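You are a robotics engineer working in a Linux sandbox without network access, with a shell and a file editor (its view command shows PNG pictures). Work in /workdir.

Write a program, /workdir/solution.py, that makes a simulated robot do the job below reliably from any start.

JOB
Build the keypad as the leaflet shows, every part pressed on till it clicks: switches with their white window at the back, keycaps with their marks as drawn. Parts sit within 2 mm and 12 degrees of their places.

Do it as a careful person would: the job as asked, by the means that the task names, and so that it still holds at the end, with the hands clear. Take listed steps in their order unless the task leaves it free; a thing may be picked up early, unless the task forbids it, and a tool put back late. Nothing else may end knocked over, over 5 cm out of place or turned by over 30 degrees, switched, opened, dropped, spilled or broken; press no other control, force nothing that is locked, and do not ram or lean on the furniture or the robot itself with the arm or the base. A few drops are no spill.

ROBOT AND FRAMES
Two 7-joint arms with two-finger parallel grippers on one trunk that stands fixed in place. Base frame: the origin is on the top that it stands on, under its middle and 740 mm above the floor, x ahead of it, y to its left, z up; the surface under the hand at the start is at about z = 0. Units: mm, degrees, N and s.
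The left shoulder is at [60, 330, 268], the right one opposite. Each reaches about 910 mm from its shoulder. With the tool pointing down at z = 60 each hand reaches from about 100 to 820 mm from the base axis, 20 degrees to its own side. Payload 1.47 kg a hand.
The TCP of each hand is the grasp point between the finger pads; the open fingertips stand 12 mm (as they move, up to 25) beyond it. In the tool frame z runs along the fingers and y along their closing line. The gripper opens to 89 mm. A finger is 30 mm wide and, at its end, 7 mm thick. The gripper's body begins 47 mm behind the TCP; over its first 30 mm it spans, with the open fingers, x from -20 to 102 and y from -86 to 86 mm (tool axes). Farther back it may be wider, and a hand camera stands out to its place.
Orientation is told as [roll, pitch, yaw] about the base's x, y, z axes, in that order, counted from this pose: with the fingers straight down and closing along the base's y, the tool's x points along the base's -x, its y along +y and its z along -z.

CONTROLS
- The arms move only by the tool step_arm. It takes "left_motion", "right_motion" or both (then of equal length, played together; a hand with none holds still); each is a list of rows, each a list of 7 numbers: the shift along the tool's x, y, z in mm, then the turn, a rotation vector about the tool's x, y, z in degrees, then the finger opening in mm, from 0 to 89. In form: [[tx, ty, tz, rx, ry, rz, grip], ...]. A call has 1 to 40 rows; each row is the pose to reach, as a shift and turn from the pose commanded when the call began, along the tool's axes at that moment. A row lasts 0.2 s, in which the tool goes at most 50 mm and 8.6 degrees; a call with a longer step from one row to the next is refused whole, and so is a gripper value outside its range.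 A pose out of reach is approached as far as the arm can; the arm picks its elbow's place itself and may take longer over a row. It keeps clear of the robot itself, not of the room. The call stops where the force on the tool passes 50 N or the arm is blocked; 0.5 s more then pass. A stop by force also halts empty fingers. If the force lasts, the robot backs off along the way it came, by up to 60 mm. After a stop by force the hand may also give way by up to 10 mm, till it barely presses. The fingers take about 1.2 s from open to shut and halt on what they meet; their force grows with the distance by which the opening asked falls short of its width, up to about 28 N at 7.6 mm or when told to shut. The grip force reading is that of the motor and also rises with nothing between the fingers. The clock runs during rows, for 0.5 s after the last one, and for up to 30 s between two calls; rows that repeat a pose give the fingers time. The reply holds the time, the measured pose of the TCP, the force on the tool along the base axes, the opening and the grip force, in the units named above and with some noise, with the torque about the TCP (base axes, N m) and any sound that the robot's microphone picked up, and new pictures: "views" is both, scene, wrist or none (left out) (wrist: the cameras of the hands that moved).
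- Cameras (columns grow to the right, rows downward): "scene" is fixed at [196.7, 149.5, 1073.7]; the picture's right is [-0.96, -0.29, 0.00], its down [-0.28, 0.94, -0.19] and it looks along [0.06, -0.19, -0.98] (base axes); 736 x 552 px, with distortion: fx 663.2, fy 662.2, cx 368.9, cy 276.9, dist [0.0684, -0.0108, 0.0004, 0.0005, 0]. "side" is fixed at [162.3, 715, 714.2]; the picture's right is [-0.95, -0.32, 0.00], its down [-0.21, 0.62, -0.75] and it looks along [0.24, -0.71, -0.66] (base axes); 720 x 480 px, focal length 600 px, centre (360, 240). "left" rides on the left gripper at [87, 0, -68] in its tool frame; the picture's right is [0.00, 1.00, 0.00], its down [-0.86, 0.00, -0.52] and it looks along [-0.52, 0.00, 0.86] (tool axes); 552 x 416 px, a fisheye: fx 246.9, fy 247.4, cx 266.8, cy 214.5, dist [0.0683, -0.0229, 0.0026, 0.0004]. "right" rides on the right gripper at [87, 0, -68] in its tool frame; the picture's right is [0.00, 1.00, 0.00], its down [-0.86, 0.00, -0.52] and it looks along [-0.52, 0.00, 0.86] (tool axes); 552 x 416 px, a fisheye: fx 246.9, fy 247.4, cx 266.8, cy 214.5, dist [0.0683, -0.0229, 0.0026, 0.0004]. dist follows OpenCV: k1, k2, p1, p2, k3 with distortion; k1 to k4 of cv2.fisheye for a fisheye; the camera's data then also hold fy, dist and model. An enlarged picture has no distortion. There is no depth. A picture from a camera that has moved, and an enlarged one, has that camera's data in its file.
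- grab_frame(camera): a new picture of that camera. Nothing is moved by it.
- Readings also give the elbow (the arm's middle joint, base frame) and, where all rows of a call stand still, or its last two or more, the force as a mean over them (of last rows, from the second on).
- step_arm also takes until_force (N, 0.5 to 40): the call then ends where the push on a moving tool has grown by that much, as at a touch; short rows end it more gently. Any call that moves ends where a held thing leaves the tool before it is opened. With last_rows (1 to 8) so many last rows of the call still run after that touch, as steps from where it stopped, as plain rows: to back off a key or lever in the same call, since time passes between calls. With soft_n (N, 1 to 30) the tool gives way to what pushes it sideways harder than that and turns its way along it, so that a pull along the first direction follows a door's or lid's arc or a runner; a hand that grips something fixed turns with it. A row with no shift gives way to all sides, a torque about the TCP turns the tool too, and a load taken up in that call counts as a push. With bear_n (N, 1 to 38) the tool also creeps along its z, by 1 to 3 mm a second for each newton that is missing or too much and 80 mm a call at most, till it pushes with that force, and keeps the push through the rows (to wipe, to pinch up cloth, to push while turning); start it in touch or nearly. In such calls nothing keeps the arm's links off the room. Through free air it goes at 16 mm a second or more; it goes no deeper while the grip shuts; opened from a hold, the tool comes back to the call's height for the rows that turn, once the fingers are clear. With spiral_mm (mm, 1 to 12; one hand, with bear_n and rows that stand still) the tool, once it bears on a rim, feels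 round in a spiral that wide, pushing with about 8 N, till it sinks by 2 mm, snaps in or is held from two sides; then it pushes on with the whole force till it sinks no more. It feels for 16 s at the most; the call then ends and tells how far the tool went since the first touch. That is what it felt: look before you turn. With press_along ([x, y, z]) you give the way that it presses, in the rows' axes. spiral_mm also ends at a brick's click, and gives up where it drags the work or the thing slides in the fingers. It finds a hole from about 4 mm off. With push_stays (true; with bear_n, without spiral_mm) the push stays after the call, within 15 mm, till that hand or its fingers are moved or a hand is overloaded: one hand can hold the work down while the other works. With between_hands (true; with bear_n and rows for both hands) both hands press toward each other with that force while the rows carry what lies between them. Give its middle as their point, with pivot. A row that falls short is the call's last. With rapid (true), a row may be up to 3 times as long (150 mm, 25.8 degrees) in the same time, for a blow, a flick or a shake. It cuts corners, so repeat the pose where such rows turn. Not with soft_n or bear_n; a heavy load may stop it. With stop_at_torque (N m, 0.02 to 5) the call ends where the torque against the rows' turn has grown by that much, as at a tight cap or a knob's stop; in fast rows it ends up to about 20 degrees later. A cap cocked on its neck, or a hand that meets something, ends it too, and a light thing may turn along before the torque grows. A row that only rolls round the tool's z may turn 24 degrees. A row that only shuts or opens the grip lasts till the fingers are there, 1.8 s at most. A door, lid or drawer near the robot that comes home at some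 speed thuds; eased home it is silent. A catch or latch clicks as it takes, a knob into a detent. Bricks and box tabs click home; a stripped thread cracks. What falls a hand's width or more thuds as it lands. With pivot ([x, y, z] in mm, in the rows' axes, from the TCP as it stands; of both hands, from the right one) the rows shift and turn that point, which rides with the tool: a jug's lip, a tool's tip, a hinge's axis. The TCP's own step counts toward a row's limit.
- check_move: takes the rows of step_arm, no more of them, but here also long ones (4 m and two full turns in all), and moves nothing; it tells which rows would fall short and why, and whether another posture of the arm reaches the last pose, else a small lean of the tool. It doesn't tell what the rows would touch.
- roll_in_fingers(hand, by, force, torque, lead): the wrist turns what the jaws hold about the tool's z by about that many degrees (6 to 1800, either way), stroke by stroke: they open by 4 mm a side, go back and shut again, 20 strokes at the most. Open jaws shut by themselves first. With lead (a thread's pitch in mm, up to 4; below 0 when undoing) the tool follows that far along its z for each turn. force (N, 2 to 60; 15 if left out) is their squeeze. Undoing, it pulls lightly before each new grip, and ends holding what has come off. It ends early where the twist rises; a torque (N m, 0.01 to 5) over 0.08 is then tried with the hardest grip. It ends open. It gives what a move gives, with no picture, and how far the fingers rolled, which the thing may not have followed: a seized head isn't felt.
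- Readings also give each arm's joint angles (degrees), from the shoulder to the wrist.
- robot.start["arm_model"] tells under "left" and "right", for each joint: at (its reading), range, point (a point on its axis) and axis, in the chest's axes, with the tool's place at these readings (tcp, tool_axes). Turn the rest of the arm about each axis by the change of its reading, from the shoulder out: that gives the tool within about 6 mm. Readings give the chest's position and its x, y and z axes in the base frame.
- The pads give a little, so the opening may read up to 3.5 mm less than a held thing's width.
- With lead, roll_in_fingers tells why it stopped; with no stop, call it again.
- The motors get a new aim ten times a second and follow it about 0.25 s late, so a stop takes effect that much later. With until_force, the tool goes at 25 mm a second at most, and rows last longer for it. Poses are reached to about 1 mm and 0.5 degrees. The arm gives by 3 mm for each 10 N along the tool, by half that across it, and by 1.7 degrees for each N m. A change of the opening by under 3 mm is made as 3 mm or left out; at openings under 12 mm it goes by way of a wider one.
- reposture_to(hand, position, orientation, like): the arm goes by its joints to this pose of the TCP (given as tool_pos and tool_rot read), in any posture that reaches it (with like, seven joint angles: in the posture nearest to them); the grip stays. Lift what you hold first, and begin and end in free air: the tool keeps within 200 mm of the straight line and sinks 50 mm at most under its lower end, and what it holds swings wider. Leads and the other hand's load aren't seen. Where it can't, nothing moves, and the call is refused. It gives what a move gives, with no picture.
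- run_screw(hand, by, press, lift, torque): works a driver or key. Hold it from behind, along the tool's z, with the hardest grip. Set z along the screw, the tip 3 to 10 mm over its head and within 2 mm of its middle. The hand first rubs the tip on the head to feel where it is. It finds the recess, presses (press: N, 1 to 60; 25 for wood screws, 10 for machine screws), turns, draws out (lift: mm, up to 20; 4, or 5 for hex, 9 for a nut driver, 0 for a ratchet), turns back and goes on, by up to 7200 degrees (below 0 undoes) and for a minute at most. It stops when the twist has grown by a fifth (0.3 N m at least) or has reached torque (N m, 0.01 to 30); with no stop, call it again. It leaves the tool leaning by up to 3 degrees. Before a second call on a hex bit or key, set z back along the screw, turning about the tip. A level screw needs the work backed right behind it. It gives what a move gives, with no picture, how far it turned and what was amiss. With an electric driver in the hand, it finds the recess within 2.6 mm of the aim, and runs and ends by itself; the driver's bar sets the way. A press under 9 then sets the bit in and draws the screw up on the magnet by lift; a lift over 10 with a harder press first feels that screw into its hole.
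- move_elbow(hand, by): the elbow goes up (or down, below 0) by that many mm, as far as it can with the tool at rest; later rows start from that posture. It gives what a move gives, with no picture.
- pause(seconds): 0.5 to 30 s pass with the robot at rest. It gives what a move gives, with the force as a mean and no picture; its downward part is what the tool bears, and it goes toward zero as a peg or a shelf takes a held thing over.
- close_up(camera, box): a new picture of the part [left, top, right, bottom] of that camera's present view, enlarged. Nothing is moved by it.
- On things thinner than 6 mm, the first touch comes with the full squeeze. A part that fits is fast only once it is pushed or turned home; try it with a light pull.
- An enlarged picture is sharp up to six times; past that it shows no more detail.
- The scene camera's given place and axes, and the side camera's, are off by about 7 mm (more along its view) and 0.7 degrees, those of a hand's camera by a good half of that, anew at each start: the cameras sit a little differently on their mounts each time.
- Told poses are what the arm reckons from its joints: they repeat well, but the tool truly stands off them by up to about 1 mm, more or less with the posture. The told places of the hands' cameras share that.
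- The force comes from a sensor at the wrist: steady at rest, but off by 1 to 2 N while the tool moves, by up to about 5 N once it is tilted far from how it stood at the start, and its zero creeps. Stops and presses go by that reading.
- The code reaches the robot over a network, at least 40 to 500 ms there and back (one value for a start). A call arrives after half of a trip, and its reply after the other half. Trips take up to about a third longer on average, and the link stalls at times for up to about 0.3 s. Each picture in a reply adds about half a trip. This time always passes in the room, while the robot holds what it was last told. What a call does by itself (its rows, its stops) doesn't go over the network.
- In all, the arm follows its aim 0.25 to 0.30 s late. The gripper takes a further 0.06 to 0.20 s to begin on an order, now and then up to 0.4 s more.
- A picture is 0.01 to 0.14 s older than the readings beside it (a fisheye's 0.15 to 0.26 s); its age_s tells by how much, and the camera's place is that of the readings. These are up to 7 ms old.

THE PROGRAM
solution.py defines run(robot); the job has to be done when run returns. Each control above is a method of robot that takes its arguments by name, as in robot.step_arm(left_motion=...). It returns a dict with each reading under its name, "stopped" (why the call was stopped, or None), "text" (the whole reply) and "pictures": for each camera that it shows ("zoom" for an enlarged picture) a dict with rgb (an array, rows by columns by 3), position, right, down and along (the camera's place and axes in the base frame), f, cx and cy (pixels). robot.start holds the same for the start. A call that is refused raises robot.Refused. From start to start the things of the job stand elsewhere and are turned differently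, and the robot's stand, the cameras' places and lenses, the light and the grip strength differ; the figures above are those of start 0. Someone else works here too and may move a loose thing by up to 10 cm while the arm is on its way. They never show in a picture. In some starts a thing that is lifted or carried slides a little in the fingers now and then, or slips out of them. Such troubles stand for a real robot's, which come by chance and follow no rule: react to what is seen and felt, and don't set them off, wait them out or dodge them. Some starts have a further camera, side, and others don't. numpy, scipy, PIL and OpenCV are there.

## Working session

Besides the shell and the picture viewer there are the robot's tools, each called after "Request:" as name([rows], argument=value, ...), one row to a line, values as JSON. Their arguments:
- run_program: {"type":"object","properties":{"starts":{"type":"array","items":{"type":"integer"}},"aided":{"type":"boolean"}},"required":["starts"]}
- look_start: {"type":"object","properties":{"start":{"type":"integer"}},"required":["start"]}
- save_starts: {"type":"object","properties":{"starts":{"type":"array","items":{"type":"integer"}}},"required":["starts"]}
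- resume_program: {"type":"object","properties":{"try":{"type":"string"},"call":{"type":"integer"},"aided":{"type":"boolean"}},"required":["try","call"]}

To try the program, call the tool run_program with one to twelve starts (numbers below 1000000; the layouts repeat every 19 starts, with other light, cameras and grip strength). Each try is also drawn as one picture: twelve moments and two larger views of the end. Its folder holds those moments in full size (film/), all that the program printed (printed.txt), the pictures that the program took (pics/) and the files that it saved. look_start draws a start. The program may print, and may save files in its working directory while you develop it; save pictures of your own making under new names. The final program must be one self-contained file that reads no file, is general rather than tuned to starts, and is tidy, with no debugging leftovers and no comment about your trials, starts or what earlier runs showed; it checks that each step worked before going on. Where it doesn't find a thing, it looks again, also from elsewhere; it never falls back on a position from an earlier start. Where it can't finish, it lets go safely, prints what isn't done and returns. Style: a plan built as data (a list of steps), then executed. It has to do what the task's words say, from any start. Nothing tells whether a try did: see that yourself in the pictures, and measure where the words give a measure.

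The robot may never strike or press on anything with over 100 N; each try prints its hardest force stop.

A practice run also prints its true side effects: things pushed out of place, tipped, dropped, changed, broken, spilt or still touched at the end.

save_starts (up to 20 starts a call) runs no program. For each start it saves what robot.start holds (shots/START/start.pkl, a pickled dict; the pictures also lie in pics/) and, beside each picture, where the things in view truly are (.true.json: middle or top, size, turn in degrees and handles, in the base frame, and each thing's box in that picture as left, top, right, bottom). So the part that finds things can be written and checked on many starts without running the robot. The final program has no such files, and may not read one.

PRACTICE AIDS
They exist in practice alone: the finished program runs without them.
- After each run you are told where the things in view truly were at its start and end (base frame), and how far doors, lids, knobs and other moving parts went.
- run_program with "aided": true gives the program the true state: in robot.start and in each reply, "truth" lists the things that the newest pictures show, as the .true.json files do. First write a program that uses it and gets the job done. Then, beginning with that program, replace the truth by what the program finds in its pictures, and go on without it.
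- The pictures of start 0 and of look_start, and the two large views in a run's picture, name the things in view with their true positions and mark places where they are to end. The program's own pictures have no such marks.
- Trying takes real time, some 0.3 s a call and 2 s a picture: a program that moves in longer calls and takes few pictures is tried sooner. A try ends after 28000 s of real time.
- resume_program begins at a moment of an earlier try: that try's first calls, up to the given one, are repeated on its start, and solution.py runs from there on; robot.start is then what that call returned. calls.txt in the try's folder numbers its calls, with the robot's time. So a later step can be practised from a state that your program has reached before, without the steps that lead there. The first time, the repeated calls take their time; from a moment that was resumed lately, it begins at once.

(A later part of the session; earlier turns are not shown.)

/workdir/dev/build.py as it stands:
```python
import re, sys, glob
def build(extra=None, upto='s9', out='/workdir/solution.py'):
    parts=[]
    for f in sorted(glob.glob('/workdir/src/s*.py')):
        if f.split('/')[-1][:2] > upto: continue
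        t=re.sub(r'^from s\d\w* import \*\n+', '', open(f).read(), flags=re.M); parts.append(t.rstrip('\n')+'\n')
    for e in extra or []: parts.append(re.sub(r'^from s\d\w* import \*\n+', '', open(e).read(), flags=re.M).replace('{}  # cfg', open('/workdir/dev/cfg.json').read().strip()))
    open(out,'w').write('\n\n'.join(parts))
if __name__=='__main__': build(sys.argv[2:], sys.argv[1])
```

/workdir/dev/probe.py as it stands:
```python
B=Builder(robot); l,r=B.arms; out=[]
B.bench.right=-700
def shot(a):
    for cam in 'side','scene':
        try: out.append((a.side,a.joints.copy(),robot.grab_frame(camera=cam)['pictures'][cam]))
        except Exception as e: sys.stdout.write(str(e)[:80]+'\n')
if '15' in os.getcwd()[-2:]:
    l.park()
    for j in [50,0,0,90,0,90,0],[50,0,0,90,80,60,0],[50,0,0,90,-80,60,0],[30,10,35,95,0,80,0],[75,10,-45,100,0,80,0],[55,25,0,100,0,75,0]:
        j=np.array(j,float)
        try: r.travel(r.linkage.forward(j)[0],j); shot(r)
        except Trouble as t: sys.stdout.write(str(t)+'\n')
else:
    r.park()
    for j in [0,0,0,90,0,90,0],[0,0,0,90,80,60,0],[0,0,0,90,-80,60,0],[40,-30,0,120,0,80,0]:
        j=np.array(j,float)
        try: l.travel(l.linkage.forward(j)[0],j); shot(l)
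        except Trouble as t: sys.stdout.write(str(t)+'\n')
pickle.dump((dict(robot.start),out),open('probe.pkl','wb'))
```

```bash
cd /workdir; cat src/s8_grips.py; cat src/s3_models.py
```

```text
from s7_bench import *

# ----------------------------------------------------------------------------------------------
# Choosing how to hold a part. Costs are plain numbers: 0 is ideal, infinity is impossible.
# ----------------------------------------------------------------------------------------------

PLAY = 3.0  # each finger's distance from a part as it comes and goes
DETOUR = 5.0  # the cost of setting a part down, or handing it over, to take it anew
GRIP = np.dtype([("pose", float, (4, 4)), ("width", float), ("cost", float), ("skew", float), ("way", int)])


def push_line(kind):
    """Where, in a part's own frame, its seat pushes back."""
    return np.array([0, 5.05 if kind == "display" else 0, 0])


def profile(shape, R, cell):
    """The cells of a shape's outline seen along the y axis of R, and how far it reaches each way in each."""
    corners = shape.corners @ R
    x, z = np.meshgrid(*[np.arange(v.min() + cell / 2, v.max(), cell) for v in corners.T[::2]])
    cells, low, high = np.c_[x.ravel(), np.zeros(x.size), z.ravel()] @ R.T, np.inf, -np.inf
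    for solid in shape.solids + shape.details:
        begins, ends = solid.crossing(cells, R[None, :, 1])
        low, high = np.where(ends > begins, np.minimum(low, begins), low), np.where(ends > begins, np.maximum(high, ends), high)
    return cells[high > low], np.float32(-low[high > low]), np.float32(high[high > low])


@functools.lru_cache(maxsize=None)
def grips(kind, cell=0.5):
    """All firm grips of a part: the tool's pose in the part's frame, the width between the pads, the cost,
    how askew they would press it into its seat, and a number that those from the same direction share."""
    rows = []
    for way, (yaw, lean) in enumerate(itertools.product((0, 90), range(-165, 181, 15))):
        R = turn(Z, yaw) @ DOWN @ turn(Y, lean)
        cells, *reaches = profile(SHAPES[kind], turn(Z, yaw) @ DOWN, cell)
        x, _, z = (cells @ R).T
        asides = np.arange(-24, 24.1, 3.0 if lean % 90 else 1.5)
        for depth in np.arange(math.floor(z.min()) + 2, z.max() + 3, 1.0 if lean % 180 else 0.5):
            inward = np.minimum(15.9 - np.abs(x - asides[:, None]), depth - z)  # from the plates' rims
            faces = [np.where(inward > 1.0, reach, -99).max(1, keepdims=True) for reach in reaches]
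            touch = (inward > 1.7) & (reaches[0] > faces[0] - 0.5) & (reaches[1] > faces[1] - 0.5)
            bumps = ((inward > -0.6) & ((reaches[0] > faces[0] + 1.5) | (reaches[1] > faces[1] + 1.5))).any(1)
            firm = (touch.sum(1) * cell ** 2 > 7) & (touch & (inward > 3.2)).any(1) & ((faces[0] + faces[1])[:, 0] > 5)
            for k in np.flatnonzero(firm & ~bumps):
                width, middle = (faces[1] + faces[0])[k, 0], (faces[1] - faces[0])[k, 0] / 2
                hold = 1 + ((touch[k] + 0.1) * np.clip(inward[k] - 2.4, 0, 1)).sum() * cell ** 2
                skew = 0.4 * abs(x[touch[k]].mean() - push_line(kind) @ R[:, 0]) + (abs(lean) / 10 if abs(lean) < 20 else np.inf)
                rows.append((pose(R, R @ (asides[k], middle, depth - fingertip(width))), width,
                             2.5 * math.log(1 + 70 / hold) + 0.02 * abs(asides[k]), skew, way))
    return np.array(rows, GRIP)


def rough_grips(part):
    """Grips from above that take a part by its outline, as it lies: good enough to carry it to a freer place."""
    points, rows = part.shape.spots[0], []
    for way, (yaw, lean) in enumerate(itertools.product(range(0, 180, 10), (0, -20, 20))):
        R = part.pose[:3, :3].T @ turn(Z, yaw) @ DOWN @ turn(Y, lean)
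        x, y, z = (points @ R).T
        for aside, short in itertools.product(range(-15, 16, 3), range(-2, 9)):
            middle, depth = part.shape.centre @ R[:, 0] + aside, z.max() - short
            inward = np.minimum(15.9 - np.abs(x - middle), depth - z)
            if (inward > 3).sum() > len(points) / 5:
                low, high = y[inward > 1].min(), y[inward > 1].max()
                ends = [np.c_[x, z][(inward > 2.5) & (np.abs(y - face) < 0.7)][:200] for face in (low, high)]
                askew = np.linalg.norm(ends[0][:, None] - ends[1], axis=-1).min(initial=np.inf) / (high - low)
                if askew < 0.8 and np.abs(y[inward > -0.6] - (low + high) / 2).max() < (high - low) / 2 + 1.5:
                    rows.append((pose(R, R @ (middle, (low + high) / 2, depth - fingertip(high - low))), high - low,
                                 8 * askew + 0.1 * abs(aside) + 0.2 * short, np.inf, way))
    return np.array(rows, GRIP)


def crowding(holds, widths, T, boxes, steepest=50, least=0.45):
    """The cost of the fingers' nearness to the boxes, for these holds of a part at T."""
    tools, cost = T @ holds, np.full(len(holds), np.inf)
    fine = -tools[:, 2, 2] > math.cos(math.radians(steepest))
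    points = np.concatenate([finger_points(widths[fine]), finger_points(widths[fine] + 2 * PLAY)], 1)
    room = clearance(boxes, placed(tools[fine], points), most=2.0)
    near = [box.edge_points(T[:3, 3], 48) for box in boxes if box.distances(T[:3, 3:]) < 48]
    free = tools[fine][room > least]
    edges = (np.vstack([np.zeros((0, 3)), *near]) - free[:, None, :3, 3]) @ free[:, :3, :3]
    room[room > least] = np.minimum(room[room > least], finger_room(edges, widths[fine][room > least], PLAY))
    cost[fine] = np.where(room > least, (2 - room) ** 2, np.inf) + (4 * (1 + tools[fine, 2, 2]) if steepest < 180 else 0)
    return cost


def standing(kind):
    """A part's pose when it stands upright on the mat, at the origin."""
    return pose(p=Z * (MAT_TOP - SHAPES[kind].corners[:, 2].min()))


def onward_costs(bench, part, seats, choices):
    """For each of these grips, the cost of fitting the part with it, and of standing it on the mat."""
    fitting, plumb = np.full(len(choices), np.inf), np.isfinite(choices["skew"])
    fitting[plumb] = choices["skew"][plumb] + np.min(
        [crowding(choices["pose"][plumb], choices["width"][plumb], seat, bench.things(part)) for seat in seats], 0)
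    mat = span((-99, 99), (-99, 99), (0, MAT_TOP))
    return fitting, DETOUR + crowding(choices["pose"], choices["width"], standing(part.kind), [mat])


def handing_costs(choices, onward):
    """For each grip, the cost of the best one that leaves the part to another hand, from above."""
    heights = placed(choices["pose"], finger_points(choices["width"]))[..., 2]
    order = np.argsort(-heights.min(1))
    best = np.r_[np.inf, np.minimum.accumulate((choices["cost"] + onward)[order])]
    return best[np.searchsorted(-heights.min(1)[order], -heights.max(1) - 0.7)] + DETOUR - 2


def best_of_each_way(choices, costs):
    order = np.argsort(costs)[:np.isfinite(costs).sum()]
    firsts = np.sort(np.unique(choices["way"][order], return_index=True)[1])
    return [(costs[k], choices[k]) for k in order[firsts]]


def effort(arm, T, width, beside=REST):
    """The cost for an arm of having its tool at T, and its posture for that."""
    balls = hand_balls(width + 2 * PLAY)
    clear = clearance(arm.room.things(), apply(T, balls[:, :3]), balls[:, 3], 10) > 2
    joints = arm.posture_for(T, width + 2 * PLAY, beside=beside) if clear else None
    return (np.inf if joints is None else arm.linkage.awkwardness(joints) / 25 + DETOUR * arm.misgivings(T)), joints


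@dataclass
class Grasp:
    cost: float
    arm: Arm
    part: Part
    hold: np.ndarray  # the tool's pose in the part's frame
    width: float
    joints: np.ndarray
    firm: bool = True  # whether the pads lie flat on the part, so that it stays as it is


def resting(bench, part):
    """The part's pose, with a small error in height taken out so that it touches what it lies on."""
    gap = clearance(bench.walls()[:1] + bench.things(part), apply(part.pose, part.shape.corners))
    return shifted(part.pose, -Z * gap) if abs(gap) < 2.5 else part.pose


def standing_places(bench, kind, count):
    """Upright poses on the mat with room all round, where both arms reach."""
    spots = apply(bench.fixtures[MAT], np.mgrid[-120:121:15, -285:286:15, 5:6].reshape(3, -1).T)
    room = clearance(bench.things()[1:], spots[:, None], most=55)
    order = np.argsort(np.abs(spots[:, :2] - (350, 0)).sum(1) - 15 * room)
    return [flat_pose(*spots[k, :2], 0, yaw) @ standing(kind) for k in order[:4 * count:4] for yaw in range(0, 360, 45)]


def picking_costs(bench, part, choices):
    """The cost of each of these grips where the part lies; more for those like one that has failed."""
    holds = choices["pose"]
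    costs = choices["cost"] + crowding(holds, choices["width"], resting(bench, part), bench.walls() + bench.things(part))
    for failed in inv(part.pose) @ np.reshape(bench.failed_grips, (-1, 4, 4)):
        alike = (np.abs(holds[:, :3, 1] @ failed[:3, 1]) > 0.9) & (holds[:, :3, 2] @ failed[:3, 2] > 0.98)
        costs += DETOUR * alike * np.exp(-np.linalg.norm(holds[:, :3, 3] - failed[:3, 3], axis=1) ** 2 / 72)
    return costs


def easiest(arms, options, firm=True):
    """The best grasp of the options, each a cost, a part, a grip and the poses that the part may go to; or None."""
    best = Grasp(np.inf, *[None] * 5)
    for cost, part, grip, goals in sorted(options, key=lambda option: option[0]):
        for arm, hold in itertools.product(arms, (grip["pose"], grip["pose"] @ HALF_TURN)):
            total = cost + 0.5 * arm.parked
            if total < best.cost:
                extra, joints = effort(arm, part.pose @ hold, grip["width"])
                if total + extra < best.cost:
                    extra += min([effort(arm, goal @ hold, grip["width"])[0] for goal in goals], default=0)
                if total + extra < best.cost:
                    best = Grasp(total + extra, arm, part, hold, grip["width"], joints, firm)
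    return best if best.arm else None


def plan_pick(bench, arms, parts, seats):
    """The best way to pick up one of the parts on its way to one of the seats, or None."""
    kind, options = parts[0].kind, []
    choices = grips(kind)
    fitting, setting = onward_costs(bench, parts[0], seats, choices)
    routes = [(fitting, seats), (setting, standing_places(bench, kind, 1)),
              (np.minimum(handing_costs(choices, np.minimum(fitting, setting)), 5 * DETOUR), [])]
    for part in parts:
        if kind == "knob":
            part.pose = part.pose @ pose(turn(Z, math.degrees(math.atan2(part.pose[2, 1], part.pose[2, 0]))))
        here = picking_costs(bench, part, choices)
        options += [(cost, part, grip, goals) for onward, goals in routes
                    for cost, grip in best_of_each_way(choices, here + onward)]
    return easiest(arms, options)


def plan_clearing(bench, arms, part):
    """A rough grasp of a part that is hemmed in, or else of a neighbour that hems it in; or None."""
    for other in sorted(bench.loose, key=lambda other: np.linalg.norm(other.centre - part.centre)):
        if np.linalg.norm(other.centre - part.centre) < part.shape.radius + other.shape.radius + 20:
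            choices = rough_grips(other)
            best = best_of_each_way(choices, picking_costs(bench, other, choices))
            grasp = easiest(arms, [(cost, other, grip, []) for cost, grip in best], firm=False)
            if grasp:
                return grasp
    return None


def plan_placing(arm, places):
    """Of these poses for the part in hand, the one that is easiest to reach, and the posture; or None."""
    hold, best = inv(arm.held.pose), (np.inf, None)
    for place in places:
        cost = crowding(hold[None], np.array([arm.gap]), place, arm.room.things(), 62, -0.3)[0]
        if cost < best[0]:
            extra, joints = effort(arm, place @ hold, arm.gap)
            best = min(best, (cost + extra, (place, joints)), key=lambda choice: choice[0])
    return best[1]


def plan_handover(bench, giver, seats):
    """Where the giver is to hold its part out, in which posture, and how the other hand takes it; or None."""
    kind, taker, given = giver.held.kind, giver.other, inv(giver.held.pose)
    choices = grips(kind)
    fingers = boxes_of(finger_solids(giver.gap + 2 * PLAY) + finger_solids(giver.gap), given)
    here = choices["cost"] + 0.5 * crowding(choices["pose"], choices["width"], pose(), fingers, 180)
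    routes = zip(onward_costs(bench, giver.held, seats, choices), (seats, standing_places(bench, kind, 1)))
    options = [(cost, grip, goals) for onward, goals in routes for cost, grip in best_of_each_way(choices, here + onward)]
    inward = -np.sign(taker.linkage.shoulder[1]) * Y
    attitudes = [turn(Z, swing) @ frames(inward * math.cos(dip) - Z * math.sin(dip), X)[:, [1, 2, 0]] @ turn(Z, roll)
                 for dip in np.radians([0, 20, 45, 70]) for swing in (0, -25, 25) for roll in range(0, 360, 45)]
    for _, grip, goals in sorted(options, key=lambda option: option[0])[:6]:
        best = np.inf, None
        for hold in grip["pose"], grip["pose"] @ HALF_TURN:
            onward = min(effort(taker, goal @ hold, grip["width"])[0] for goal in goals)
            for R in attitudes if onward < best[0] else []:
                T = pose(R) @ inv(hold)
                T[:3, 3] = 360, 0, 175
                ahead = (T @ given)[:3, 2]
                if ahead[2] < 0.1 and ahead @ inward < 0.1:
                    cost, joints = effort(giver, T @ given, giver.gap)
                    if onward + cost < best[0]:
                        extra, other = effort(taker, T @ hold, grip["width"], joints)
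                        if onward + cost + extra < best[0]:
                            grasp = Grasp(cost + extra, taker, Part(kind, T), hold, grip["width"], other)
                            best = onward + cost + extra, (T @ given, joints, grasp)
        if best[1]:
            return best[1]
    return None
from s2_shape import *

# ----------------------------------------------------------------------------------------------
# The kit. Each part's frame is level with the case's once it is fitted: x right, y back, z up.
# ----------------------------------------------------------------------------------------------

MAT_TOP = 8.0
PLATE_TOP = MAT_TOP + 22.0
KEY_PLACES = [(-32 + 19.05 * column, y) for y in (2.0, -40.9) for column in (-1, 0, 1)]
SHAFT_PLACES = [(24.0, -34.0), (54.0, -34.0)]


def case_shape():
    solids = [block("steel", 149.3, 127.2, -20.1, 0, 5.9)]
    prints = [Print("black", rect(14.5, 14.5, 0, at=at), -1) for at in KEY_PLACES]
    prints += [Print("black", circle(2.4, 0.35, (68 * a, 57 * b), 12), -1) for a in (-1, 1) for b in (-1, 1)]
    for length, at in (33.0, (40, 22.38)), (33.0, (40, 37.62)), (12.7, (-32, 49)):
        solids.append(block("black", length, 4.75, 0, 8.65, at=at))
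    for at in (-49, 39), (-15, 39):
        solids.append(Solid("white", circle(2, 0, at, 10), circle(2, 11.2, at, 10)))
    for at in SHAFT_PLACES:
        solids.append(Solid("steel", circle(3.03, 0, at), circle(3.03, 12.1, at), circle(2.17, 13.1, at)))
        solids.append(Solid("steel", circle(6, 0, at, 6, 30), circle(6, 2.3, at, 6, 30)))
    return Shape(solids, prints, spacing=1.5)


def switch_shape():
    solids = [Solid("pale", rect(11.6, 11.6, -5, 0.85), rect(13.6, 13.6, -3.5, 0.85), rect(13.6, 13.6, 0, 0.85)),
              block("black", 15.6, 15.6, 0, 1, 0.9),
              Solid("black", rect(14.64, 14.64, 1, 0.95), rect(13.8, 13.8, 6, 0.95), rect(12.8, 12.8, 6.6, 0.65)),
              Solid("pale", circle(1.22, -8, n=12), circle(1.94, -7, n=12), circle(1.94, -5, n=12)),
              block("red", 4.05, 1.28, 6.6, 10.3), block("red", 1.28, 4.05, 6.6, 10.3)]
    prints = [Print("red", rect(6.9, 5.1, 6.8)), Print("white", rect(8.1, 2.5, 6.7, at=(0, 4.8)), 1)]
    pins = [block("gold", 1.27, 0.48, -8, -5, at=at) for at in ((3.8, -2.5), (-2.5, -5))]
    return Shape(solids, prints, pins)


def controller_shape():
    chip = circle(5, 1.6, (-3, 0), 4)
    solids = [block("purple", 32.8, 17.8, 0, 1.6), block("steel", 6.8, 8.6, 1.6, 4.5, 1, (14, 0)),
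              Solid("black", chip, chip + Z), block("steel", 3.1, 5, 1.6, 2.55, at=(-12, 0))]
    solids += [block("black", 30.4, 2.52, -2.3, 0, at=(0, y)) for y in (-7.62, 7.62)]
    pins = [block("gold", 0.7, 0.7, -8, -2.3, at=((k - 5.5) * 2.54, y)) for y in (-7.62, 7.62) for k in range(12)]
    return Shape(solids, details=pins)


def display_shape():
    solids = [block("blue", 39.9, 15.9, 0, 1.6), block("black", 33.85, 10.8, 1.6, 5, at=(0, -2.5)),
              block("black", 10.1, 2.5, -2.35, 0, at=(0, 5.05))]
    pins = [block("gold", 0.72, 0.72, -8, -2.35, at=((k - 1.5) * 2.54, 5.05)) for k in range(4)]
    return Shape(solids, details=pins)


def knob_shape():
    body = Solid("gold", *[circle(r, z, n=24) for r, z in ((10, 0), (10, 14.9), (9, 16))])
    return Shape([body], [Print("gold", circle(3.15, 0)[::-1])])


def cap_shape(colour, ink, marks):
    body = Solid(colour, rect(18.1, 18.1, 0, 0.9), rect(15.9, 15.9, 9.6, 1.8), rect(14.8, 14.8, 10, 2))
    socket = Print(colour, rect(5.4, 5.4, 0)[::-1])
    return Shape([body], [socket] + [Print(ink, mark + Z * 0.25, 1 if ink == "white" else -1) for mark in marks])


def power_mark():
    arc = np.radians(np.linspace(127, 413, 15))
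    ring = [(r * math.cos(a), r * math.sin(a) - 0.3) for r, way in ((4.55, arc), (3.2, arc[::-1])) for a in way]
    return [outline(10, *ring), rect(1.4, 5.1, 10, at=(0, 2.45))]


CASE = case_shape()
MAT = Shape([block("mat", 300, 640, -MAT_TOP, 0, 12)], [Print("yellow", rect(17, 100, 0, at=(-138, 0)))], spacing=5)
HOLDER = Shape([block("white", 112, 144, -10, 0)], spacing=2,
               prints=[Print("black", rect(14.3, 14.3, 0, at=(x, y)), -1) for x in (-35, 35) for y in (-50, 0, 50)])
FOAM = Shape([block("black", 50, 144, -7, 0), block("black", 5, 30, 0, 2.5, at=(-4, -39.5))], spacing=2)
FIXTURES = {MAT: MAT_TOP, HOLDER: MAT_TOP + 10, FOAM: MAT_TOP + 7}  # with the heights of their tops
SHAPES = {
    "switch": switch_shape(),
    "controller": controller_shape(),
    "display": display_shape(),
    "knob": knob_shape(),
    "red cap": cap_shape("red", "white", power_mark()),
    "white cap": cap_shape("white", "black", [outline(10, (0, 3.65), (-4.3, -3.4), (4.3, -3.4))]),
    "blue cap": cap_shape("blue", "white", [rect(7.8, 1.7, 10, at=(0, y)) for y in (-2.83, 0, 2.83)]),
    "yellow cap": cap_shape("yellow", "black", [outline(
        10, (-4.85, 0), (-0.25, -4.1), (-0.25, -1.5), (4.55, -1.5), (4.55, 1.5), (-0.25, 1.5), (-0.25, 4.1))]),
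    "grey cap": cap_shape("grey", "white", [outline(10, (0, -3.65), (4.3, 3.4), (-4.3, 3.4))]),
    "green cap": cap_shape("green", "white", [outline(
        10, (-4.7, -0.8), (-1.5, -4), (-0.5, -4), (5, 2.9), (3.75, 3.9), (-1, -2.1), (-3.6, 0.35))]),
}


# A finger's pad, plate and back: width, corner radius, inner and outer face, distance from the tip.
FINGER = (29.0, 2.8, 0, 1.97, 1.38), (31.7, 4.3, 1.97, 6.85, 0), (16.8, 0, 6.85, 13.5, 12.3)


def fingertip(opening):
    """How far the fingertips stand beyond the TCP."""
    return np.interp(opening, [0, 12, 20, 30, 40, 60, 89], [24.5, 25.3, 25.4, 25.2, 24.2, 21.4, 12.4])


def finger_solids(opening):
    """Pad, plate and back of each finger, in the tool frame."""
    tip, solids = fingertip(opening), []
    for side, (width, r, inner, outer, short) in itertools.product((-1, 1), FINGER):
        ring = rect(width, 60, 0, r, (0, tip - short - 30))[:, [0, 2, 1]]
        faces = sorted(side * (opening / 2 + np.array([inner, outer])), reverse=True)
        solids.append(Solid("black", *[ring + Y * y for y in faces]))
    return solids


def hand_shape(opening):
    """What of its own hand a camera sees. Only the fingers' ends count as edges."""
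    knuckles = [block("black", 34, 45, -50, fingertip(opening) - 40, at=(0, s * (opening / 2 + 22))) for s in (-1, 1)]
    shape = Shape(finger_solids(opening), spacing=1.2)
    shape.length[shape.points[:, 2] < fingertip(opening) - 30] = 0
    shape.solids += knuckles + [block("white", 50, 108, -100, -46)]
    return shape
```

```bash
cd /workdir; cat dev/lg; W=200 dev/lg 037_start4 'blue|held|handover|seated|pick|Trouble|refit|step' 280 312; cat dev/rr.py | head -50
```

```text
#!/bin/sh
# usage: lg run pattern [from] [to]
awk -v a=${3:-0} -v b=${4:-99999} '$1>=a && $1<=b' /workdir/runs/$1/log.txt | grep -v "None \[\"[a-z]* joints allow[^\"]*\"\]$" | grep -E "$2" | sed -e 's/np.float64//g' -e 's/  */ /g' -e 's/\[ /[/g' -e 's/ \]/]/g' | cut -c1-${W:-170}
292 inspect 3 [357. 18. 34.14] blue cap 0.88 0.0 [355.72 25.3 40.59] 179.61 25.4
292 ==== step blue cap (-12.95, 2.0, 7.0)
292 STATE 34 pick_one call 1287 t [1871.7]
292 pick left blue cap [355.75 25.29 35.59] 179.61 10.25 18.04 [-0. -0. 4.92] [-0. -0. 1.]
294 refit 0.82 0.82 [0.31 0.29 0.13 0.21 -0.67 0.03]
295 held 18.0 [-0.02 0.13 -0.21] [0.1 0.1 -0.25] 0.81 [0.81, 0.8, 0.81]
295 handover left [0.42 -0.91 0.] 16.44 [7.5 0. 6.06] [0. 0. -1.]
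296 held 18.0 [-0.09 0. 0.13] [0.03 0.02 -0.31] 0.76 [0.75, 0.76, 0.75]
298 refit 0.69 0.67 [0.22 -0. 0.78 0.04 -3.74 0.9]
299 held 15.8 [0.26 -0.02 -0.02] [-0.11 -2.9 0.1] 0.6 [0.57, 0.57, 0.54]
301 held 15.8 [0.06 -0.02 -0.09] [-0.06 -0.11 0.02] 0.63 [0.63, 0.63, 0.63]
304 seated [0.19 -0.03 0.34 -0.2 -0.26 0.18] 0.74
304 ==== step yellow cap (-51.05, -40.9, 7.0)
304 STATE 36 pick_one call 1356 t [1969.8]
304 pick right yellow cap [253.76 -409.04 5.04] 0.35 6.64 17.01 [-1.59 0. 5.67] [-0.26 0. -0.97]
306 refit 0.8 0.79 [-0.06 0.4 -0.37 1.07 -3.09 -1.02]
307 held 17.3 [-0.16 0.15 -0.77] [-0.37 -3.42 -0.26] 0.71 [0.7, 0.66, 0.66]
309 held 17.3 [0.1 -0. -0.01] [-0.06 -0.02 0.05] 0.74 [0.74, 0.73, 0.74]
312 seated [0.12 0.19 0.41 -0.04 0.01 0.54] 0.86
312 ==== step grey cap (-32.0, -40.9, 7.0)
312 STATE 38 pick_one call 1389 t [2013.2]
312 pick right grey cap [395.76 -167.45 13.21] 0.27 3.36 17.36 [7.5 0. 2.07] [0. 0. -1.]
from data import *
from s9_build import *
def runviews(run):
    M=pickle.load(open(run+'/meta.pkl','rb')); F=sorted(glob.glob(run+'/pics/*zoom.png'),key=lambda f:int(f.split('/')[-1].split('_')[0]))
    def get(k):   # k = number in the log (1-based count of pictures taken)
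        m=M[k-1]; l=Lens.__new__(Lens); l.mount=m['mount']; l.mat_colour=m['mat']
        v=View(dict(rgb=np.ascontiguousarray(cv2.imread(F[k-1])[...,::-1]),f=m['f'],cx=m['cx'],cy=m['cy']),m['tool'],l,[(hand_shape(m['gap']),m['tool'])]); v.meta=m; return v
    return M,get
if __name__=='__main__':
    run=glob.glob('/workdir/runs/'+sys.argv[1]+'*')[0]; M,get=runviews(run); ks=[int(a) for a in sys.argv[2:]]; ims=[]
    for k in ks:
        v=get(k); m=v.meta; it=[(SHAPES[m['held'][0]],v.tool@m['held'][1])] if m['held'] and m['by']=='measure_held' else []
        ims.append(overlay(v,it))
    mont(ims,min(4,len(ks)),380,False,labels=[f"{k} {M[k-1]['side']} {M[k-1]['by']}" for k in ks])
```

```bash
cd /workdir; cat src/s4_view.py; cat src/s7_bench.py
```

```text
from s2_shape import *

# ----------------------------------------------------------------------------------------------
# Pictures, and fitting a shape's edges to them
# ----------------------------------------------------------------------------------------------


# Each colour as seen against the mat: the logs of red/green, blue/green and brightness, and its
# spread in saturation, hue and brightness.
COLOURS = {
    "mat": (0.0, -0.01, 0.0, 0.045, 0.025, 0.18), "table": (-0.37, 0.02, -0.42, 0.05, 0.045, 0.25),
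    "cloth": (0.44, -0.49, -0.55, 0.15, 0.06, 0.35), "white": (-0.06, 0.13, 0.35, 0.07, 0.04, 0.27),
    "pale": (-0.03, 0.07, 0.0, 0.09, 0.04, 0.4), "steel": (-0.07, 0.18, 0.05, 0.08, 0.04, 0.4),
    "grey": (-0.05, 0.12, -0.28, 0.07, 0.035, 0.3), "black": (-0.03, 0.12, -0.95, 0.1, 0.05, 0.35),
    "red": (0.9, -0.01, -0.5, 0.24, 0.09, 0.35), "blue": (-0.44, 0.66, -0.3, 0.15, 0.06, 0.35),
    "green": (-0.8, -0.4, -0.53, 0.14, 0.1, 0.35), "yellow": (0.1, -1.2, -0.08, 0.27, 0.06, 0.35),
    "gold": (0.17, -0.62, -0.36, 0.18, 0.05, 0.4), "purple": (0.27, 0.72, -0.27, 0.26, 0.08, 0.3),
}
HUES = list(COLOURS)


def tones(image):
    image = image + 0.07
    return np.log(np.stack([image[..., 0] / image[..., 1], image[..., 2] / image[..., 1], image.mean(-1)], -1))


def likeness(image):
    """How like each of the colours a balanced picture's pixels are; the likeliest gets 1."""
    table = np.array(list(COLOURS.values()), np.float32)
    outward = unit(table[:, :2] - np.float32([-0.1, 0.27]))
    u, v, w = np.moveaxis(tones(image)[..., None, :] - table[:, :3], -1, 0)
    far = (((u * outward[:, 0] + v * outward[:, 1]) / table[:, 3]) ** 2
           + ((v * outward[:, 0] - u * outward[:, 1]) / table[:, 4]) ** 2 + (w / table[:, 5]) ** 2)
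    likely = (1 + far / 5) ** -4 / table[:, 3:].prod(1)
    return np.sqrt(likely / likely.max(-1, keepdims=True))


class View:
    """An enlarged picture of a hand's camera. The lens tells where that camera sits on the tool."""

    def __init__(self, picture, tool, lens, blockers=()):
        self.rgb, self.f = picture["rgb"], picture["f"]
        self.middle = np.array([picture["cx"], picture["cy"]]) - 0.5
        self.tool, self.lens = tool, lens
        self.blockers = list(blockers)  # (shape, pose) of what may stand in the way
        self.floor = 0.12 * np.percentile(self.rgb[::4, ::4], 90) + 4
        self.blurred = {}

    @property
    def camera(self):
        return self.tool @ self.lens.mount

    def pixels(self, points):
        q = apply(inv(self.camera), points)
        return q[..., :2] / np.maximum(q[..., 2:], 1.0) * self.f + self.middle

    def rays(self, pixels):
        flat = (np.asarray(pixels, float) - self.middle) / self.f
        return np.concatenate([flat, np.ones_like(flat[..., :1])], -1) @ self.camera[:3, :3].T

    def on_level(self, pixels, z):
        """Where the rays through these pixels meet the level z."""
        rays, eye = self.rays(pixels), self.camera[:3, 3]
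        return eye + rays * ((z - eye[2]) / np.minimum(rays[..., 2:], -1e-3))

    def inside(self, pixels, margin=0):
        size = np.array(self.rgb.shape[1::-1]) - 1
        return ((pixels >= margin) & (pixels <= size - margin)).all(-1)

    def clear(self, points):
        """Which of these points no blocker hides."""
        free = np.ones(len(points), bool)
        for shape, T in self.blockers:
            back = inv(T)
            free &= ~shape.hides(apply(back, points), apply(back, self.camera[:3, 3]))
        return free

    def light(self):
        """The colour that the mat has, or would have, in this picture."""
        u, v, w = tones(self.smoothed(1.5)[0][::6, ::6] / self.lens.mat_colour).reshape(-1, 3).T
        levels = np.r_[w[(np.hypot(u, v) < 0.06) & (w > -0.7)], w[np.hypot(u + 0.38, v - 0.02) < 0.1] + 0.42]
        return np.float32(self.lens.mat_colour * (math.exp(np.median(levels)) if len(levels) > 300 else 1.0))

    def smoothed(self, blur):
        """The picture blurred by about that many pixels."""
        blur = round(max(1.0, blur) * 2) / 2
        if blur not in self.blurred:
            self.blurred[blur] = cv2.GaussianBlur(self.rgb.astype(np.float32), (0, 0), blur)
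        return self.blurred[blur], blur


def sample(image, pixels):
    pixels = pixels.astype(np.float32)
    return cv2.remap(image, pixels[..., 0], pixels[..., 1], cv2.INTER_LINEAR, borderMode=cv2.BORDER_REPLICATE)


def edges_showing(view, shape, T):
    index = shape.edges_seen_from(apply(inv(T), view.camera[:3, 3]))
    index = index[view.inside(view.pixels(apply(T, shape.points[index])), 6)]
    return index[view.clear(apply(T, shape.points[index]))]


def match_edges(view, shape, T, index, reach):
    """Looks for an edge of the picture within about reach mm of each edge sample.

    Gives, in the camera's frame, the normal of the plane through each edge found, its strength
    from 0 to 1 and how far off the sample it lies (mm)."""
    if not len(index):
        return np.zeros((0, 3)), np.zeros(0), np.zeros(0)
    local = inv(view.camera) @ T
    q, along = apply(local, shape.points[index]), shape.along[index] @ local[:3, :3].T
    flat = q[:, :2] / q[:, 2:]
    tangent = unit(along[:, :2] - flat * along[:, 2:])
    normal = np.c_[tangent[:, 1], -tangent[:, 0]]
    scale = view.f / np.median(q[:, 2])
    image, blur = view.smoothed(max(0.12, reach / 5) * scale)
    step = 0.7 * blur
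    count = math.ceil(max(2.2 * reach * scale / step, 2)) + 2
    offsets = np.arange(-count, count + 1) * step
    line = (flat * view.f + view.middle)[:, None] + offsets[:, None] * normal[:, None]
    aside = 1.5 * blur * tangent[:, None]
    profile = (sample(image, line - aside) + sample(image, line) + sample(image, line + aside)) / 3
    change = profile[:, 2:] - profile[:, :-2]
    slope = np.sqrt((change ** 2).mean(2))
    slope[change.sum(2) * shape.sign[index, None] < 0] = 0
    left, mid, right = slope[:, :-2], slope[:, 1:-1], slope[:, 2:]
    contrast = mid / (profile[:, 2:-2].mean(2) + view.floor)
    strength = np.where((mid >= left) & (mid > right), contrast ** 2 / (contrast ** 2 + 0.035 ** 2), 0)
    offsets = offsets[2:-2]
    best = (strength * contrast ** 0.3 * np.exp(-0.5 * (offsets / (reach * scale)) ** 2)).argmax(1)
    pick = np.arange(len(index)), best
    bend = np.minimum(left[pick] - 2 * mid[pick] + right[pick], -1e-9)
    found = offsets[best] + step * np.clip(0.5 * (left[pick] - right[pick]) / bend, -0.5, 0.5)
    planes = unit(np.c_[normal, -(flat * normal).sum(1) - found / view.f])
    return planes, strength[pick], (planes * q).sum(1)


def edge_equations(view, shape, T, index, reach):
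    """Weighted misfits of the edges, and how they change with a twist of the thing and of the camera."""
    planes, strength, off = match_edges(view, shape, T, index, reach)
    weight = np.sqrt(strength * shape.length[index]) / (1 + (off / (0.8 * reach)) ** 2)
    local = inv(view.camera) @ T
    points, own = shape.points[index], planes @ local[:3, :3]
    by_thing = np.c_[own, np.radians(np.cross(points, own))]
    by_camera = -np.c_[planes, np.radians(np.cross(apply(local, points), planes))]
    return weight * off, weight[:, None] * by_thing, weight[:, None] * by_camera


def fit_pose(views, shape, T, reaches=(1.2, 0.9, 0.6, 0.4, 0.3, 0.2, 0.2), prior=None, spread=None):
    """Moves the shape until its edges lie on those of the views.

    With a prior, each of the six coordinates is also drawn toward it, as firmly as spread says."""
    for k, reach in enumerate(reaches):
        if k % 3 == 0:
            showing = [edges_showing(view, shape, T) for view in views]
        normal, pull = np.diag([0.5, 0.5, 0.5, 0.01, 0.01, 0.01]), np.zeros(6)
        for view, index in zip(views, showing):
            off, by_thing, _ = edge_equations(view, shape, T, index, reach)
            normal, pull = normal + by_thing.T @ by_thing, pull - by_thing.T @ off
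        if prior is not None:
            firmness = (0.4 / np.asarray(spread, float)) ** 2
            normal, pull = normal + np.diag(firmness), pull + firmness * twist_between(T, prior)
        T = twisted(T, np.linalg.solve(normal, pull))
    return T


def edge_support(views, shape, T, reach=0.3):
    """The share of the shape's visible edge length that the views bear out."""
    found = expected = 0.0
    for view in views:
        index = edges_showing(view, shape, T)
        _, strength, off = match_edges(view, shape, T, index, reach)
        found += (shape.length[index] * strength * np.exp(-0.5 * (off / reach) ** 2)).sum()
        expected += shape.length[index].sum()
    return found / (expected + 10)
from s6_arm import *

# ----------------------------------------------------------------------------------------------
# What is known of the bench
# ----------------------------------------------------------------------------------------------

FLOOR = Chart((0, 680), (-720, 720), 1.5)
NEUTRALS = ["white", "pale", "steel", "grey"]
GUISES = {"steel": NEUTRALS, "white": NEUTRALS, "black": ["black", "grey", "pale"], "mat": [],
          "yellow": ["yellow", "gold", "black"], "cloth": ["cloth", "gold", "red", "black", "yellow"]}


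@dataclass(eq=False)
class Part:
    kind: str
    pose: np.ndarray
    merit: float = 1.0
    sureness: float = 0.0  # by how much its marks fit better this way round than any other

    @property
    def shape(self):
        return SHAPES[self.kind]

    @property
    def centre(self):
        return apply(self.pose, self.shape.centre)


def stand_shape(shoulders):
    """The post and the arms' feet, drawn a little too large."""
    feet = [Solid("white", circle(72, 0, at), circle(72, 330, at)) for at in shoulders]
    return Shape(feet + [block("black", 140, 130, 0, 900)], spacing=100)


def footprint(view, points, z, margin):
    """The cells of the floor chart that these points' hull covers, as the view shows it on the level z."""
    cells = (view.on_level(view.pixels(points), z)[:, :2] - FLOOR.corner) / FLOOR.cell
    hull, mask = cv2.convexHull(np.int32(np.rint(cells[:, ::-1]))), np.zeros(FLOOR.xy.shape[:2], np.uint8)
    cv2.fillConvexPoly(mask, hull, 1)
    return cv2.polylines(mask, [hull], True, 1, round(2 * margin / FLOOR.cell)) > 0


def colour_maps(view, z):
    """The floor chart's cells that the view shows, how much it counts for each, and their likeness to each colour."""
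    image, showing = FLOOR.picture(view, z)
    aside = np.linalg.norm(FLOOR.xy[showing] - view.camera[:2, 3], axis=1)
    return showing, np.exp(-0.5 * (aside / 110) ** 2), likeness(image[showing] / view.light)


class Bench:
    """The room round the robot, and the things on the table."""

    def __init__(self):
        self.case, self.fixtures, self.cloths = None, {}, []
        self.loose, self.lumps = [], []  # parts not yet fitted; places where something unknown lies
        self.fitted = []  # parts with their poses in the case's frame
        self.failed_grips, self.falls = [], []  # tool poses; points from which a part has fallen
        self.right, self.left, self.far = -478.0, 478.0, 470.0  # how far the table is known to be free

    def walls(self):
        """Table, walls, the post between the arms and the leaflets that lean at the far side."""
        wide, high = (-1500, 1500), (0, 1500)
        return [span(wide, wide, (-100, 0)), span(wide, (-1500, self.right), high), span(wide, (self.left, 1500), high),
                span((self.far + 220, 1500), wide, high), POST,
                Box(pose(turn(Y, -60), (self.far, 0, 0)), (270, 3000, 100), (135, 0, -50))]

    def on_case(self):
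        return [(part.shape, self.case @ part.pose) for part in self.fitted]

    def screens(self):
        """What may hide a part, set a little low so as not to hide one that lies on it."""
        shapes = [*self.fixtures.items(), (CASE, self.case), *self.on_case()]
        return [(shape, shifted(T, -1.5 * Z)) for shape, T in shapes if shape is not MAT]

    def things(self, but=None):
        """Boxes round all that lies on the table, except one part and any cloth that it lies on."""
        if self.case is None or not self.fixtures:
            return [span((130, 700), (-700, 700), (0, 50))]
        shapes = [*self.fixtures.items(), (CASE, self.case), *self.on_case()]
        shapes += [(part.shape, part.pose) for part in self.loose if part is not but]
        lumps = [Box(pose(p=point), (20, 20, 20)) for point in self.lumps]
        cloths = [box for box in self.cloths if not but or box.distances(but.centre[:, None]) > 45]
        return [box for shape, T in shapes for box in boxes_of(shape.solids, T)] + lumps + cloths

    def level_at(self, point):
        """The height of the surface under that point."""
        surfaces = [*self.fixtures.items(), (CASE, self.case)]
        return max([0.0] + [T[2, 3] for shape, T in surfaces
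                            if (np.abs(apply(inv(T), point)[:2]) < shape.corners.max(0)[:2]).all()])

    def is_new(self, part):
        """Whether a part that seems to be seen can be there, beside the case and the parts already known."""
        known = [other.centre for other in self.loose] + [apply(T, shape.centre) for shape, T in self.on_case()]
        overlap = -clearance(boxes_of(CASE.solids[:1], self.case), apply(part.pose, part.shape.corners))
        return all(np.linalg.norm(part.centre - centre) > 5 for centre in known) and (overlap < 2.5 or part.centre[2] > PLATE_TOP - 3)

    def find_case(self, view_sets):
        """True if one of the sets of views shows the case."""
        fits = [(None, 0.0)]
        for views in filter(None, view_sets):
            T = search_level(views, CASE, PLATE_TOP, Chart((110, 560), (-400, 400), 2.0))
            fits.append(best_fit(views, CASE, [T, T @ HALF_TURN], WIDE[:9], (9, 9, 1, 0.05, 0.05, 3)))
        T, support = max(fits, key=lambda fit: fit[1])
        if support > 0.3:
            self.case = T
        return support > 0.3

    def find_fixtures(self, views):
        for shape, z in FIXTURES.items():
            T = search_level(views, shape, z, Chart((60, 640), (-600, 600), 2.5), range(-90, 90, 3))
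            T = fit_pose(views, shape, T, WIDE[:9], T, (9, 9, 1, 0.05, 0.05, 3))
            if edge_support(views, shape, T, 0.7) > 0.35:
                self.fixtures[shape] = flat_pose(*T[:2, 3], z, yaw_of(T))

    def measure_room(self, views):
        """Takes the table's extent and any cloth on it from the colours; gives the cloth's cells."""
        votes = np.zeros(FLOOR.xy.shape[:2] + (len(HUES),), np.float32)
        for view in views:
            showing, weight, like = colour_maps(view, 2.0)
            votes[showing] += weight[:, None] * like
        colours = np.where(votes.max(2) > 0, votes.argmax(2), -1)
        free = ndimage.binary_opening(np.isin(colours, [HUES.index("table"), HUES.index("mat")]), iterations=3)
        regions = ndimage.label(free)[0]
        x, y = FLOOR.xy[regions == np.bincount(regions[free]).argmax()].T
        table = FLOOR.xy[ndimage.binary_opening(colours == HUES.index("table"), iterations=3), 1]
        self.right, self.left = np.percentile(table, [0.5, 99.5])
        self.far = float(np.median([x[y == column].max() for column in np.unique(y)[::10]]))
        regions, count = ndimage.label(ndimage.binary_opening(colours == HUES.index("cloth"), iterations=2))
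        cloth = np.isin(regions, [k for k in range(1, count + 1) if (regions == k).sum() * FLOOR.cell ** 2 > 1200])
        self.cloths = []
        for area, height in (cloth, 20), (ndimage.binary_erosion(cloth, iterations=14), 45):
            x, y = FLOOR.xy[area].T
            self.cloths += [span((k * 15, k * 15 + 15), (y[x // 15 == k].min(), y[x // 15 == k].max()), (0, height))
                            for k in np.unique(x // 15)]
        return ndimage.binary_dilation(cloth, iterations=8)

    def strays(self, views, cloth):
        """Points where the views show colours that belong to nothing fixed, with their strengths, strongest first."""
        total, count = np.zeros((2, *FLOOR.xy.shape[:2]))
        for view in views:
            showing, weight, like = colour_maps(view, 13.0)
            areas = [(cloth, GUISES["cloth"]), (showing, ["mat", "table"])]
            areas += [(footprint(view, apply(T, shape.corners), 13.0, 3), HUES) for shape, T in self.on_case()]
            for shape, T in [*self.fixtures.items(), (CASE, self.case)]:
                patches = [(s.colour, s.corners) for s in shape.solids] + [(p.colour, p.polygon) for p in shape.prints]
                areas += [(footprint(view, apply(T, points), 13.0, 3), GUISES[colour]) for colour, points in patches]
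            expected = np.zeros(like.shape, bool)
            for area, colours in areas:
                expected |= area[showing, None] & np.isin(HUES, colours)
            odd = np.zeros(showing.shape)
            odd[showing] = 1 - (like * expected).max(1)
            total[showing] += weight * ndimage.grey_opening(odd, 3)[showing]
            count[showing] += weight
        x, y = np.moveaxis(FLOOR.xy, -1, 0)
        bench = (x < self.far - 10) & (y > self.right + 15) & (y < self.left - 15)
        odd = ndimage.gaussian_filter(bench * total / (count + 0.02), 4.5 / FLOOR.cell)
        peaks = (odd == ndimage.maximum_filter(odd, 11)) & (odd > 0.02)
        points = [np.r_[xy, self.level_at(np.r_[xy, 0]) + 5] for xy in FLOOR.xy[peaks]]
        return sorted(zip(odd[peaks], points), key=lambda peak: -peak[0])
```

```bash
cd /workdir/dev; python rr.py 037_start4 296 297 298 299 301 303 304 290 | tail -3; cat st.py; cat hook.py
```

```text
import sys, os, pickle, importlib.util
os.makedirs('/tmp/w',exist_ok=True); os.chdir('/tmp/w'); sys.path.insert(0,'/workdir/dev')
from build import build
build(['/workdir/dev/hook.py'],out='/tmp/w/sol.py'); sys.path.insert(0,'/tmp/w')
import sol, builtins
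from sol import *
sol.print=builtins.print; print=builtins.print; sol._CFG.clear()
def state(run,k):
    start,S=pickle.load(open(f'/workdir/runs/{run}/states.pkl','rb'))
    class R: Refused=Exception
    R.start=start; B=Builder(R()); sol._restore(B,S[k]); return B
def desc(g):
    if g is None: return None
    h=g.hold; tip=apply(h,(0,0,fingertip(g.width))); T=g.part.pose@h
    return f"{g.arm.side[0]} {g.part.kind} c{g.cost:.1f} w{g.width:.1f} tip{tip.round(1)} lean{math.degrees(math.acos(-h[2,2])):.0f} ax{'xy'[int(abs(h[1,1])>.7)]} tool{math.degrees(math.acos(-T[2,2])):.0f} J3,5={g.joints[2]:.0f},{g.joints[4]:.0f}"
if __name__=='__main__':
    B=state(sys.argv[1],int(sys.argv[2])); s=B.todo[0]; P=[p for p in B.bench.loose if p.kind==s.kind]
    print([(p.centre.round(),round(tilt_of(p.pose))) for p in P]); print(desc(plan_pick(B.bench,B.arms,P,B.seats(s)[::2]))); print(desc(plan_clearing(B.bench,B.arms,P[0])))
import threading as _th, os as _os
def _dog(seconds):
    t = _th.Timer(seconds, lambda: _os._exit(3)); t.daemon = True; t.start(); return t
np.set_printoptions(suppress=True, linewidth=250, precision=2)
import pickle, time, traceback, sys, json, os
_CFG = {}  # cfg
_CFG = dict(_CFG, **_CFG.get(os.getcwd().split('start')[-1], {}))
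_run, _look, _META, _STATES, _CALLS = run, Arm.look, [], [], [0]
def _spy(self, point, radius, blockers=()):
    v = _look(self, point, radius, blockers)
    _META.append(dict(side=self.side, f=v.f, cx=v.middle[0] + .5, cy=v.middle[1] + .5, tool=v.tool, gap=self.gap, mount=self.lens.mount.copy(), mat=self.lens.mat_colour,
                      point=point, radius=radius, by=sys._getframe(1).f_code.co_name, held=self.held and (self.held.kind, self.held.pose.copy()), case=self.room.case))
    return v
Arm.look = _spy
_took = Arm.took
def _spy2(self, reply, aim):
    odd = [l for l in reply['text'].splitlines() if not re.match(r'stops so far|(left|right)_|(left|right) joints allow|time_s|chest|heard: snap$|head pan|pictures?|$', l)]
    if odd or reply['stopped']: print('REPLY', self.side, round(reply['time_s']), odd, reply[self.side + '_joint angles'] if 'blocked' in str(odd) else '')
    _CALLS[1:] = [reply['time_s']]
    return _took(self, reply, aim)
Arm.took = _spy2
_LOG = open('log.txt', 'w')
def print(*a, **k): _LOG.write(f'{len(_META):3d} ' + ' '.join(str(x) for x in a).strip() + '\n'); _LOG.flush()
class _Robot:
    def __init__(s, robot, start): s.robot, s.start, s.Refused = robot, start, robot.Refused
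    def __getattr__(s, k):
        def call(**a):
            r = getattr(s.robot, k)(**a); _CALLS[0] += 1; return r
        return call
def _state(B):
    b = dict(B.bench.__dict__); b['fixtures'] = [B.bench.fixtures.get(k) for k in FIXTURES]; b['cloths'] = [c.__dict__ for c in b['cloths']]
    for k in 'loose', 'fitted': b[k] = [p.__dict__ for p in b[k]]
    arms = [dict({k: v for k, v in a.__dict__.items() if k not in ('robot', 'room', 'other', 'linkage', 'lens', 'held')}, lens=a.lens.__dict__, held=a.held and a.held.__dict__) for a in B.arms]
    return copy.deepcopy(dict(bench=b, arms=arms, todo=[PLAN.index(s) for s in B.todo], surveys=B.surveys))
def _restore(B, S):
    b = copy.deepcopy(S['bench']); b['fixtures'] = {k: T for k, T in zip(FIXTURES, b['fixtures']) if T is not None}
    def box(d): x = Box.__new__(Box); x.__dict__.update(d); return x
    b['cloths'] = [box(d) for d in b['cloths']]
    for k in 'loose', 'fitted': b[k] = [Part(**d) for d in b[k]]
    B.bench.__dict__.update(b); B.todo = [PLAN[k] for k in S['todo']]; B.surveys = S['surveys']
    for a, d in zip(B.arms, copy.deepcopy(S['arms'])):
        a.lens.__dict__.update(d.pop('lens')); h = d.pop('held'); a.held = h and Part(**h); a.__dict__.update(d)
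def _wrap(name):
    f = getattr(Builder, name)
    def g(self, *a):
        _STATES.append(dict(_state(self), at=name, call=_CALLS[0], pic=len(_META))); print('STATE', len(_STATES) - 1, name, 'call', _CALLS[0], 't', _CALLS[1:])
        return f(self, *a)
    setattr(Builder, name, g)
for _n in 'take_stock', 'pick_one', 'insert': _wrap(_n)
_fit, _N = Builder.fit, [0]
class _Enough(Exception): pass
def _fit2(self, step):
    _fit(self, step); _N[0] += 1
    if _N[0] >= _CFG.get('steps', 99): raise _Enough
Builder.fit = _fit2
_insert, _RNG, _DROPPED = Builder.insert, np.random.default_rng(int('0' + ''.join(c for c in os.getcwd() if c.isdigit()))), set()
def _insert2(self, step, arm, seat, joints):
    if (step.kind, step.place) not in _DROPPED and _RNG.uniform() < _CFG.get('drop', 0):
        _DROPPED.add((step.kind, step.place))
        arm.go(above(seat @ inv(arm.held.pose), 10), joints); to = (self.bench.case[:3, 3] - seat[:3, 3]) * _RNG.uniform(0, .8) + _RNG.normal(0, 10, 3)
        arm.reach(shifted(arm.aim, to * (1, 1, 0))); kind, arm.held = arm.held.kind, None; arm.set_fingers(arm.gap + 20)
        self.bench.falls.append(arm.tool[:3, 3]); raise Trouble(f'TEST let go of the {kind}')
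    _DROPPED.add((step.kind, step.place))
    return _insert(self, step, arm, seat, joints)
Builder.insert = _insert2
_init = Builder.__init__
def _init2(self, robot):
    _init(self, robot)
    if _CFG.get('only'): self.todo = [PLAN[k] for k in _CFG['only']]
    if _CFG.get('resume'):
        S = pickle.load(open(f"/workdir/runs/{_CFG['resume'][0]}/states.pkl", 'rb'))[1][_CFG['resume'][1]]; _restore(self, S); _CALLS[0] = S['call']
        if S['at'] != 'take_stock': self.take_stock = lambda: self.__dict__.pop('take_stock')
Builder.__init__ = _init2
def run(robot):
    _dog(_CFG.get('dog', 4200))
    if _CFG.get('probe'): return exec(open('/workdir/dev/probe.py').read(), dict(globals(), robot=robot))
    start = pickle.load(open(f"/workdir/runs/{_CFG['resume'][0]}/states.pkl", 'rb'))[0] if _CFG.get('resume') else dict(robot.start)
    try: _run(_Robot(robot, start))
    except _Enough: print('Enough built')
    except BaseException: _LOG.write(traceback.format_exc()); raise
    finally:
        pickle.dump(_META, open('meta.pkl', 'wb')); pickle.dump((start, _STATES), open('states.pkl', 'wb')); _LOG.close()
        L = open('log.txt').readlines()
        for l in [l for l in L if 'Trouble' in l][:4] + [l for l in L if re.search('Not done|built|Error', l)][:1]: sys.stdout.write(l[:90].rstrip() + '\n')
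```

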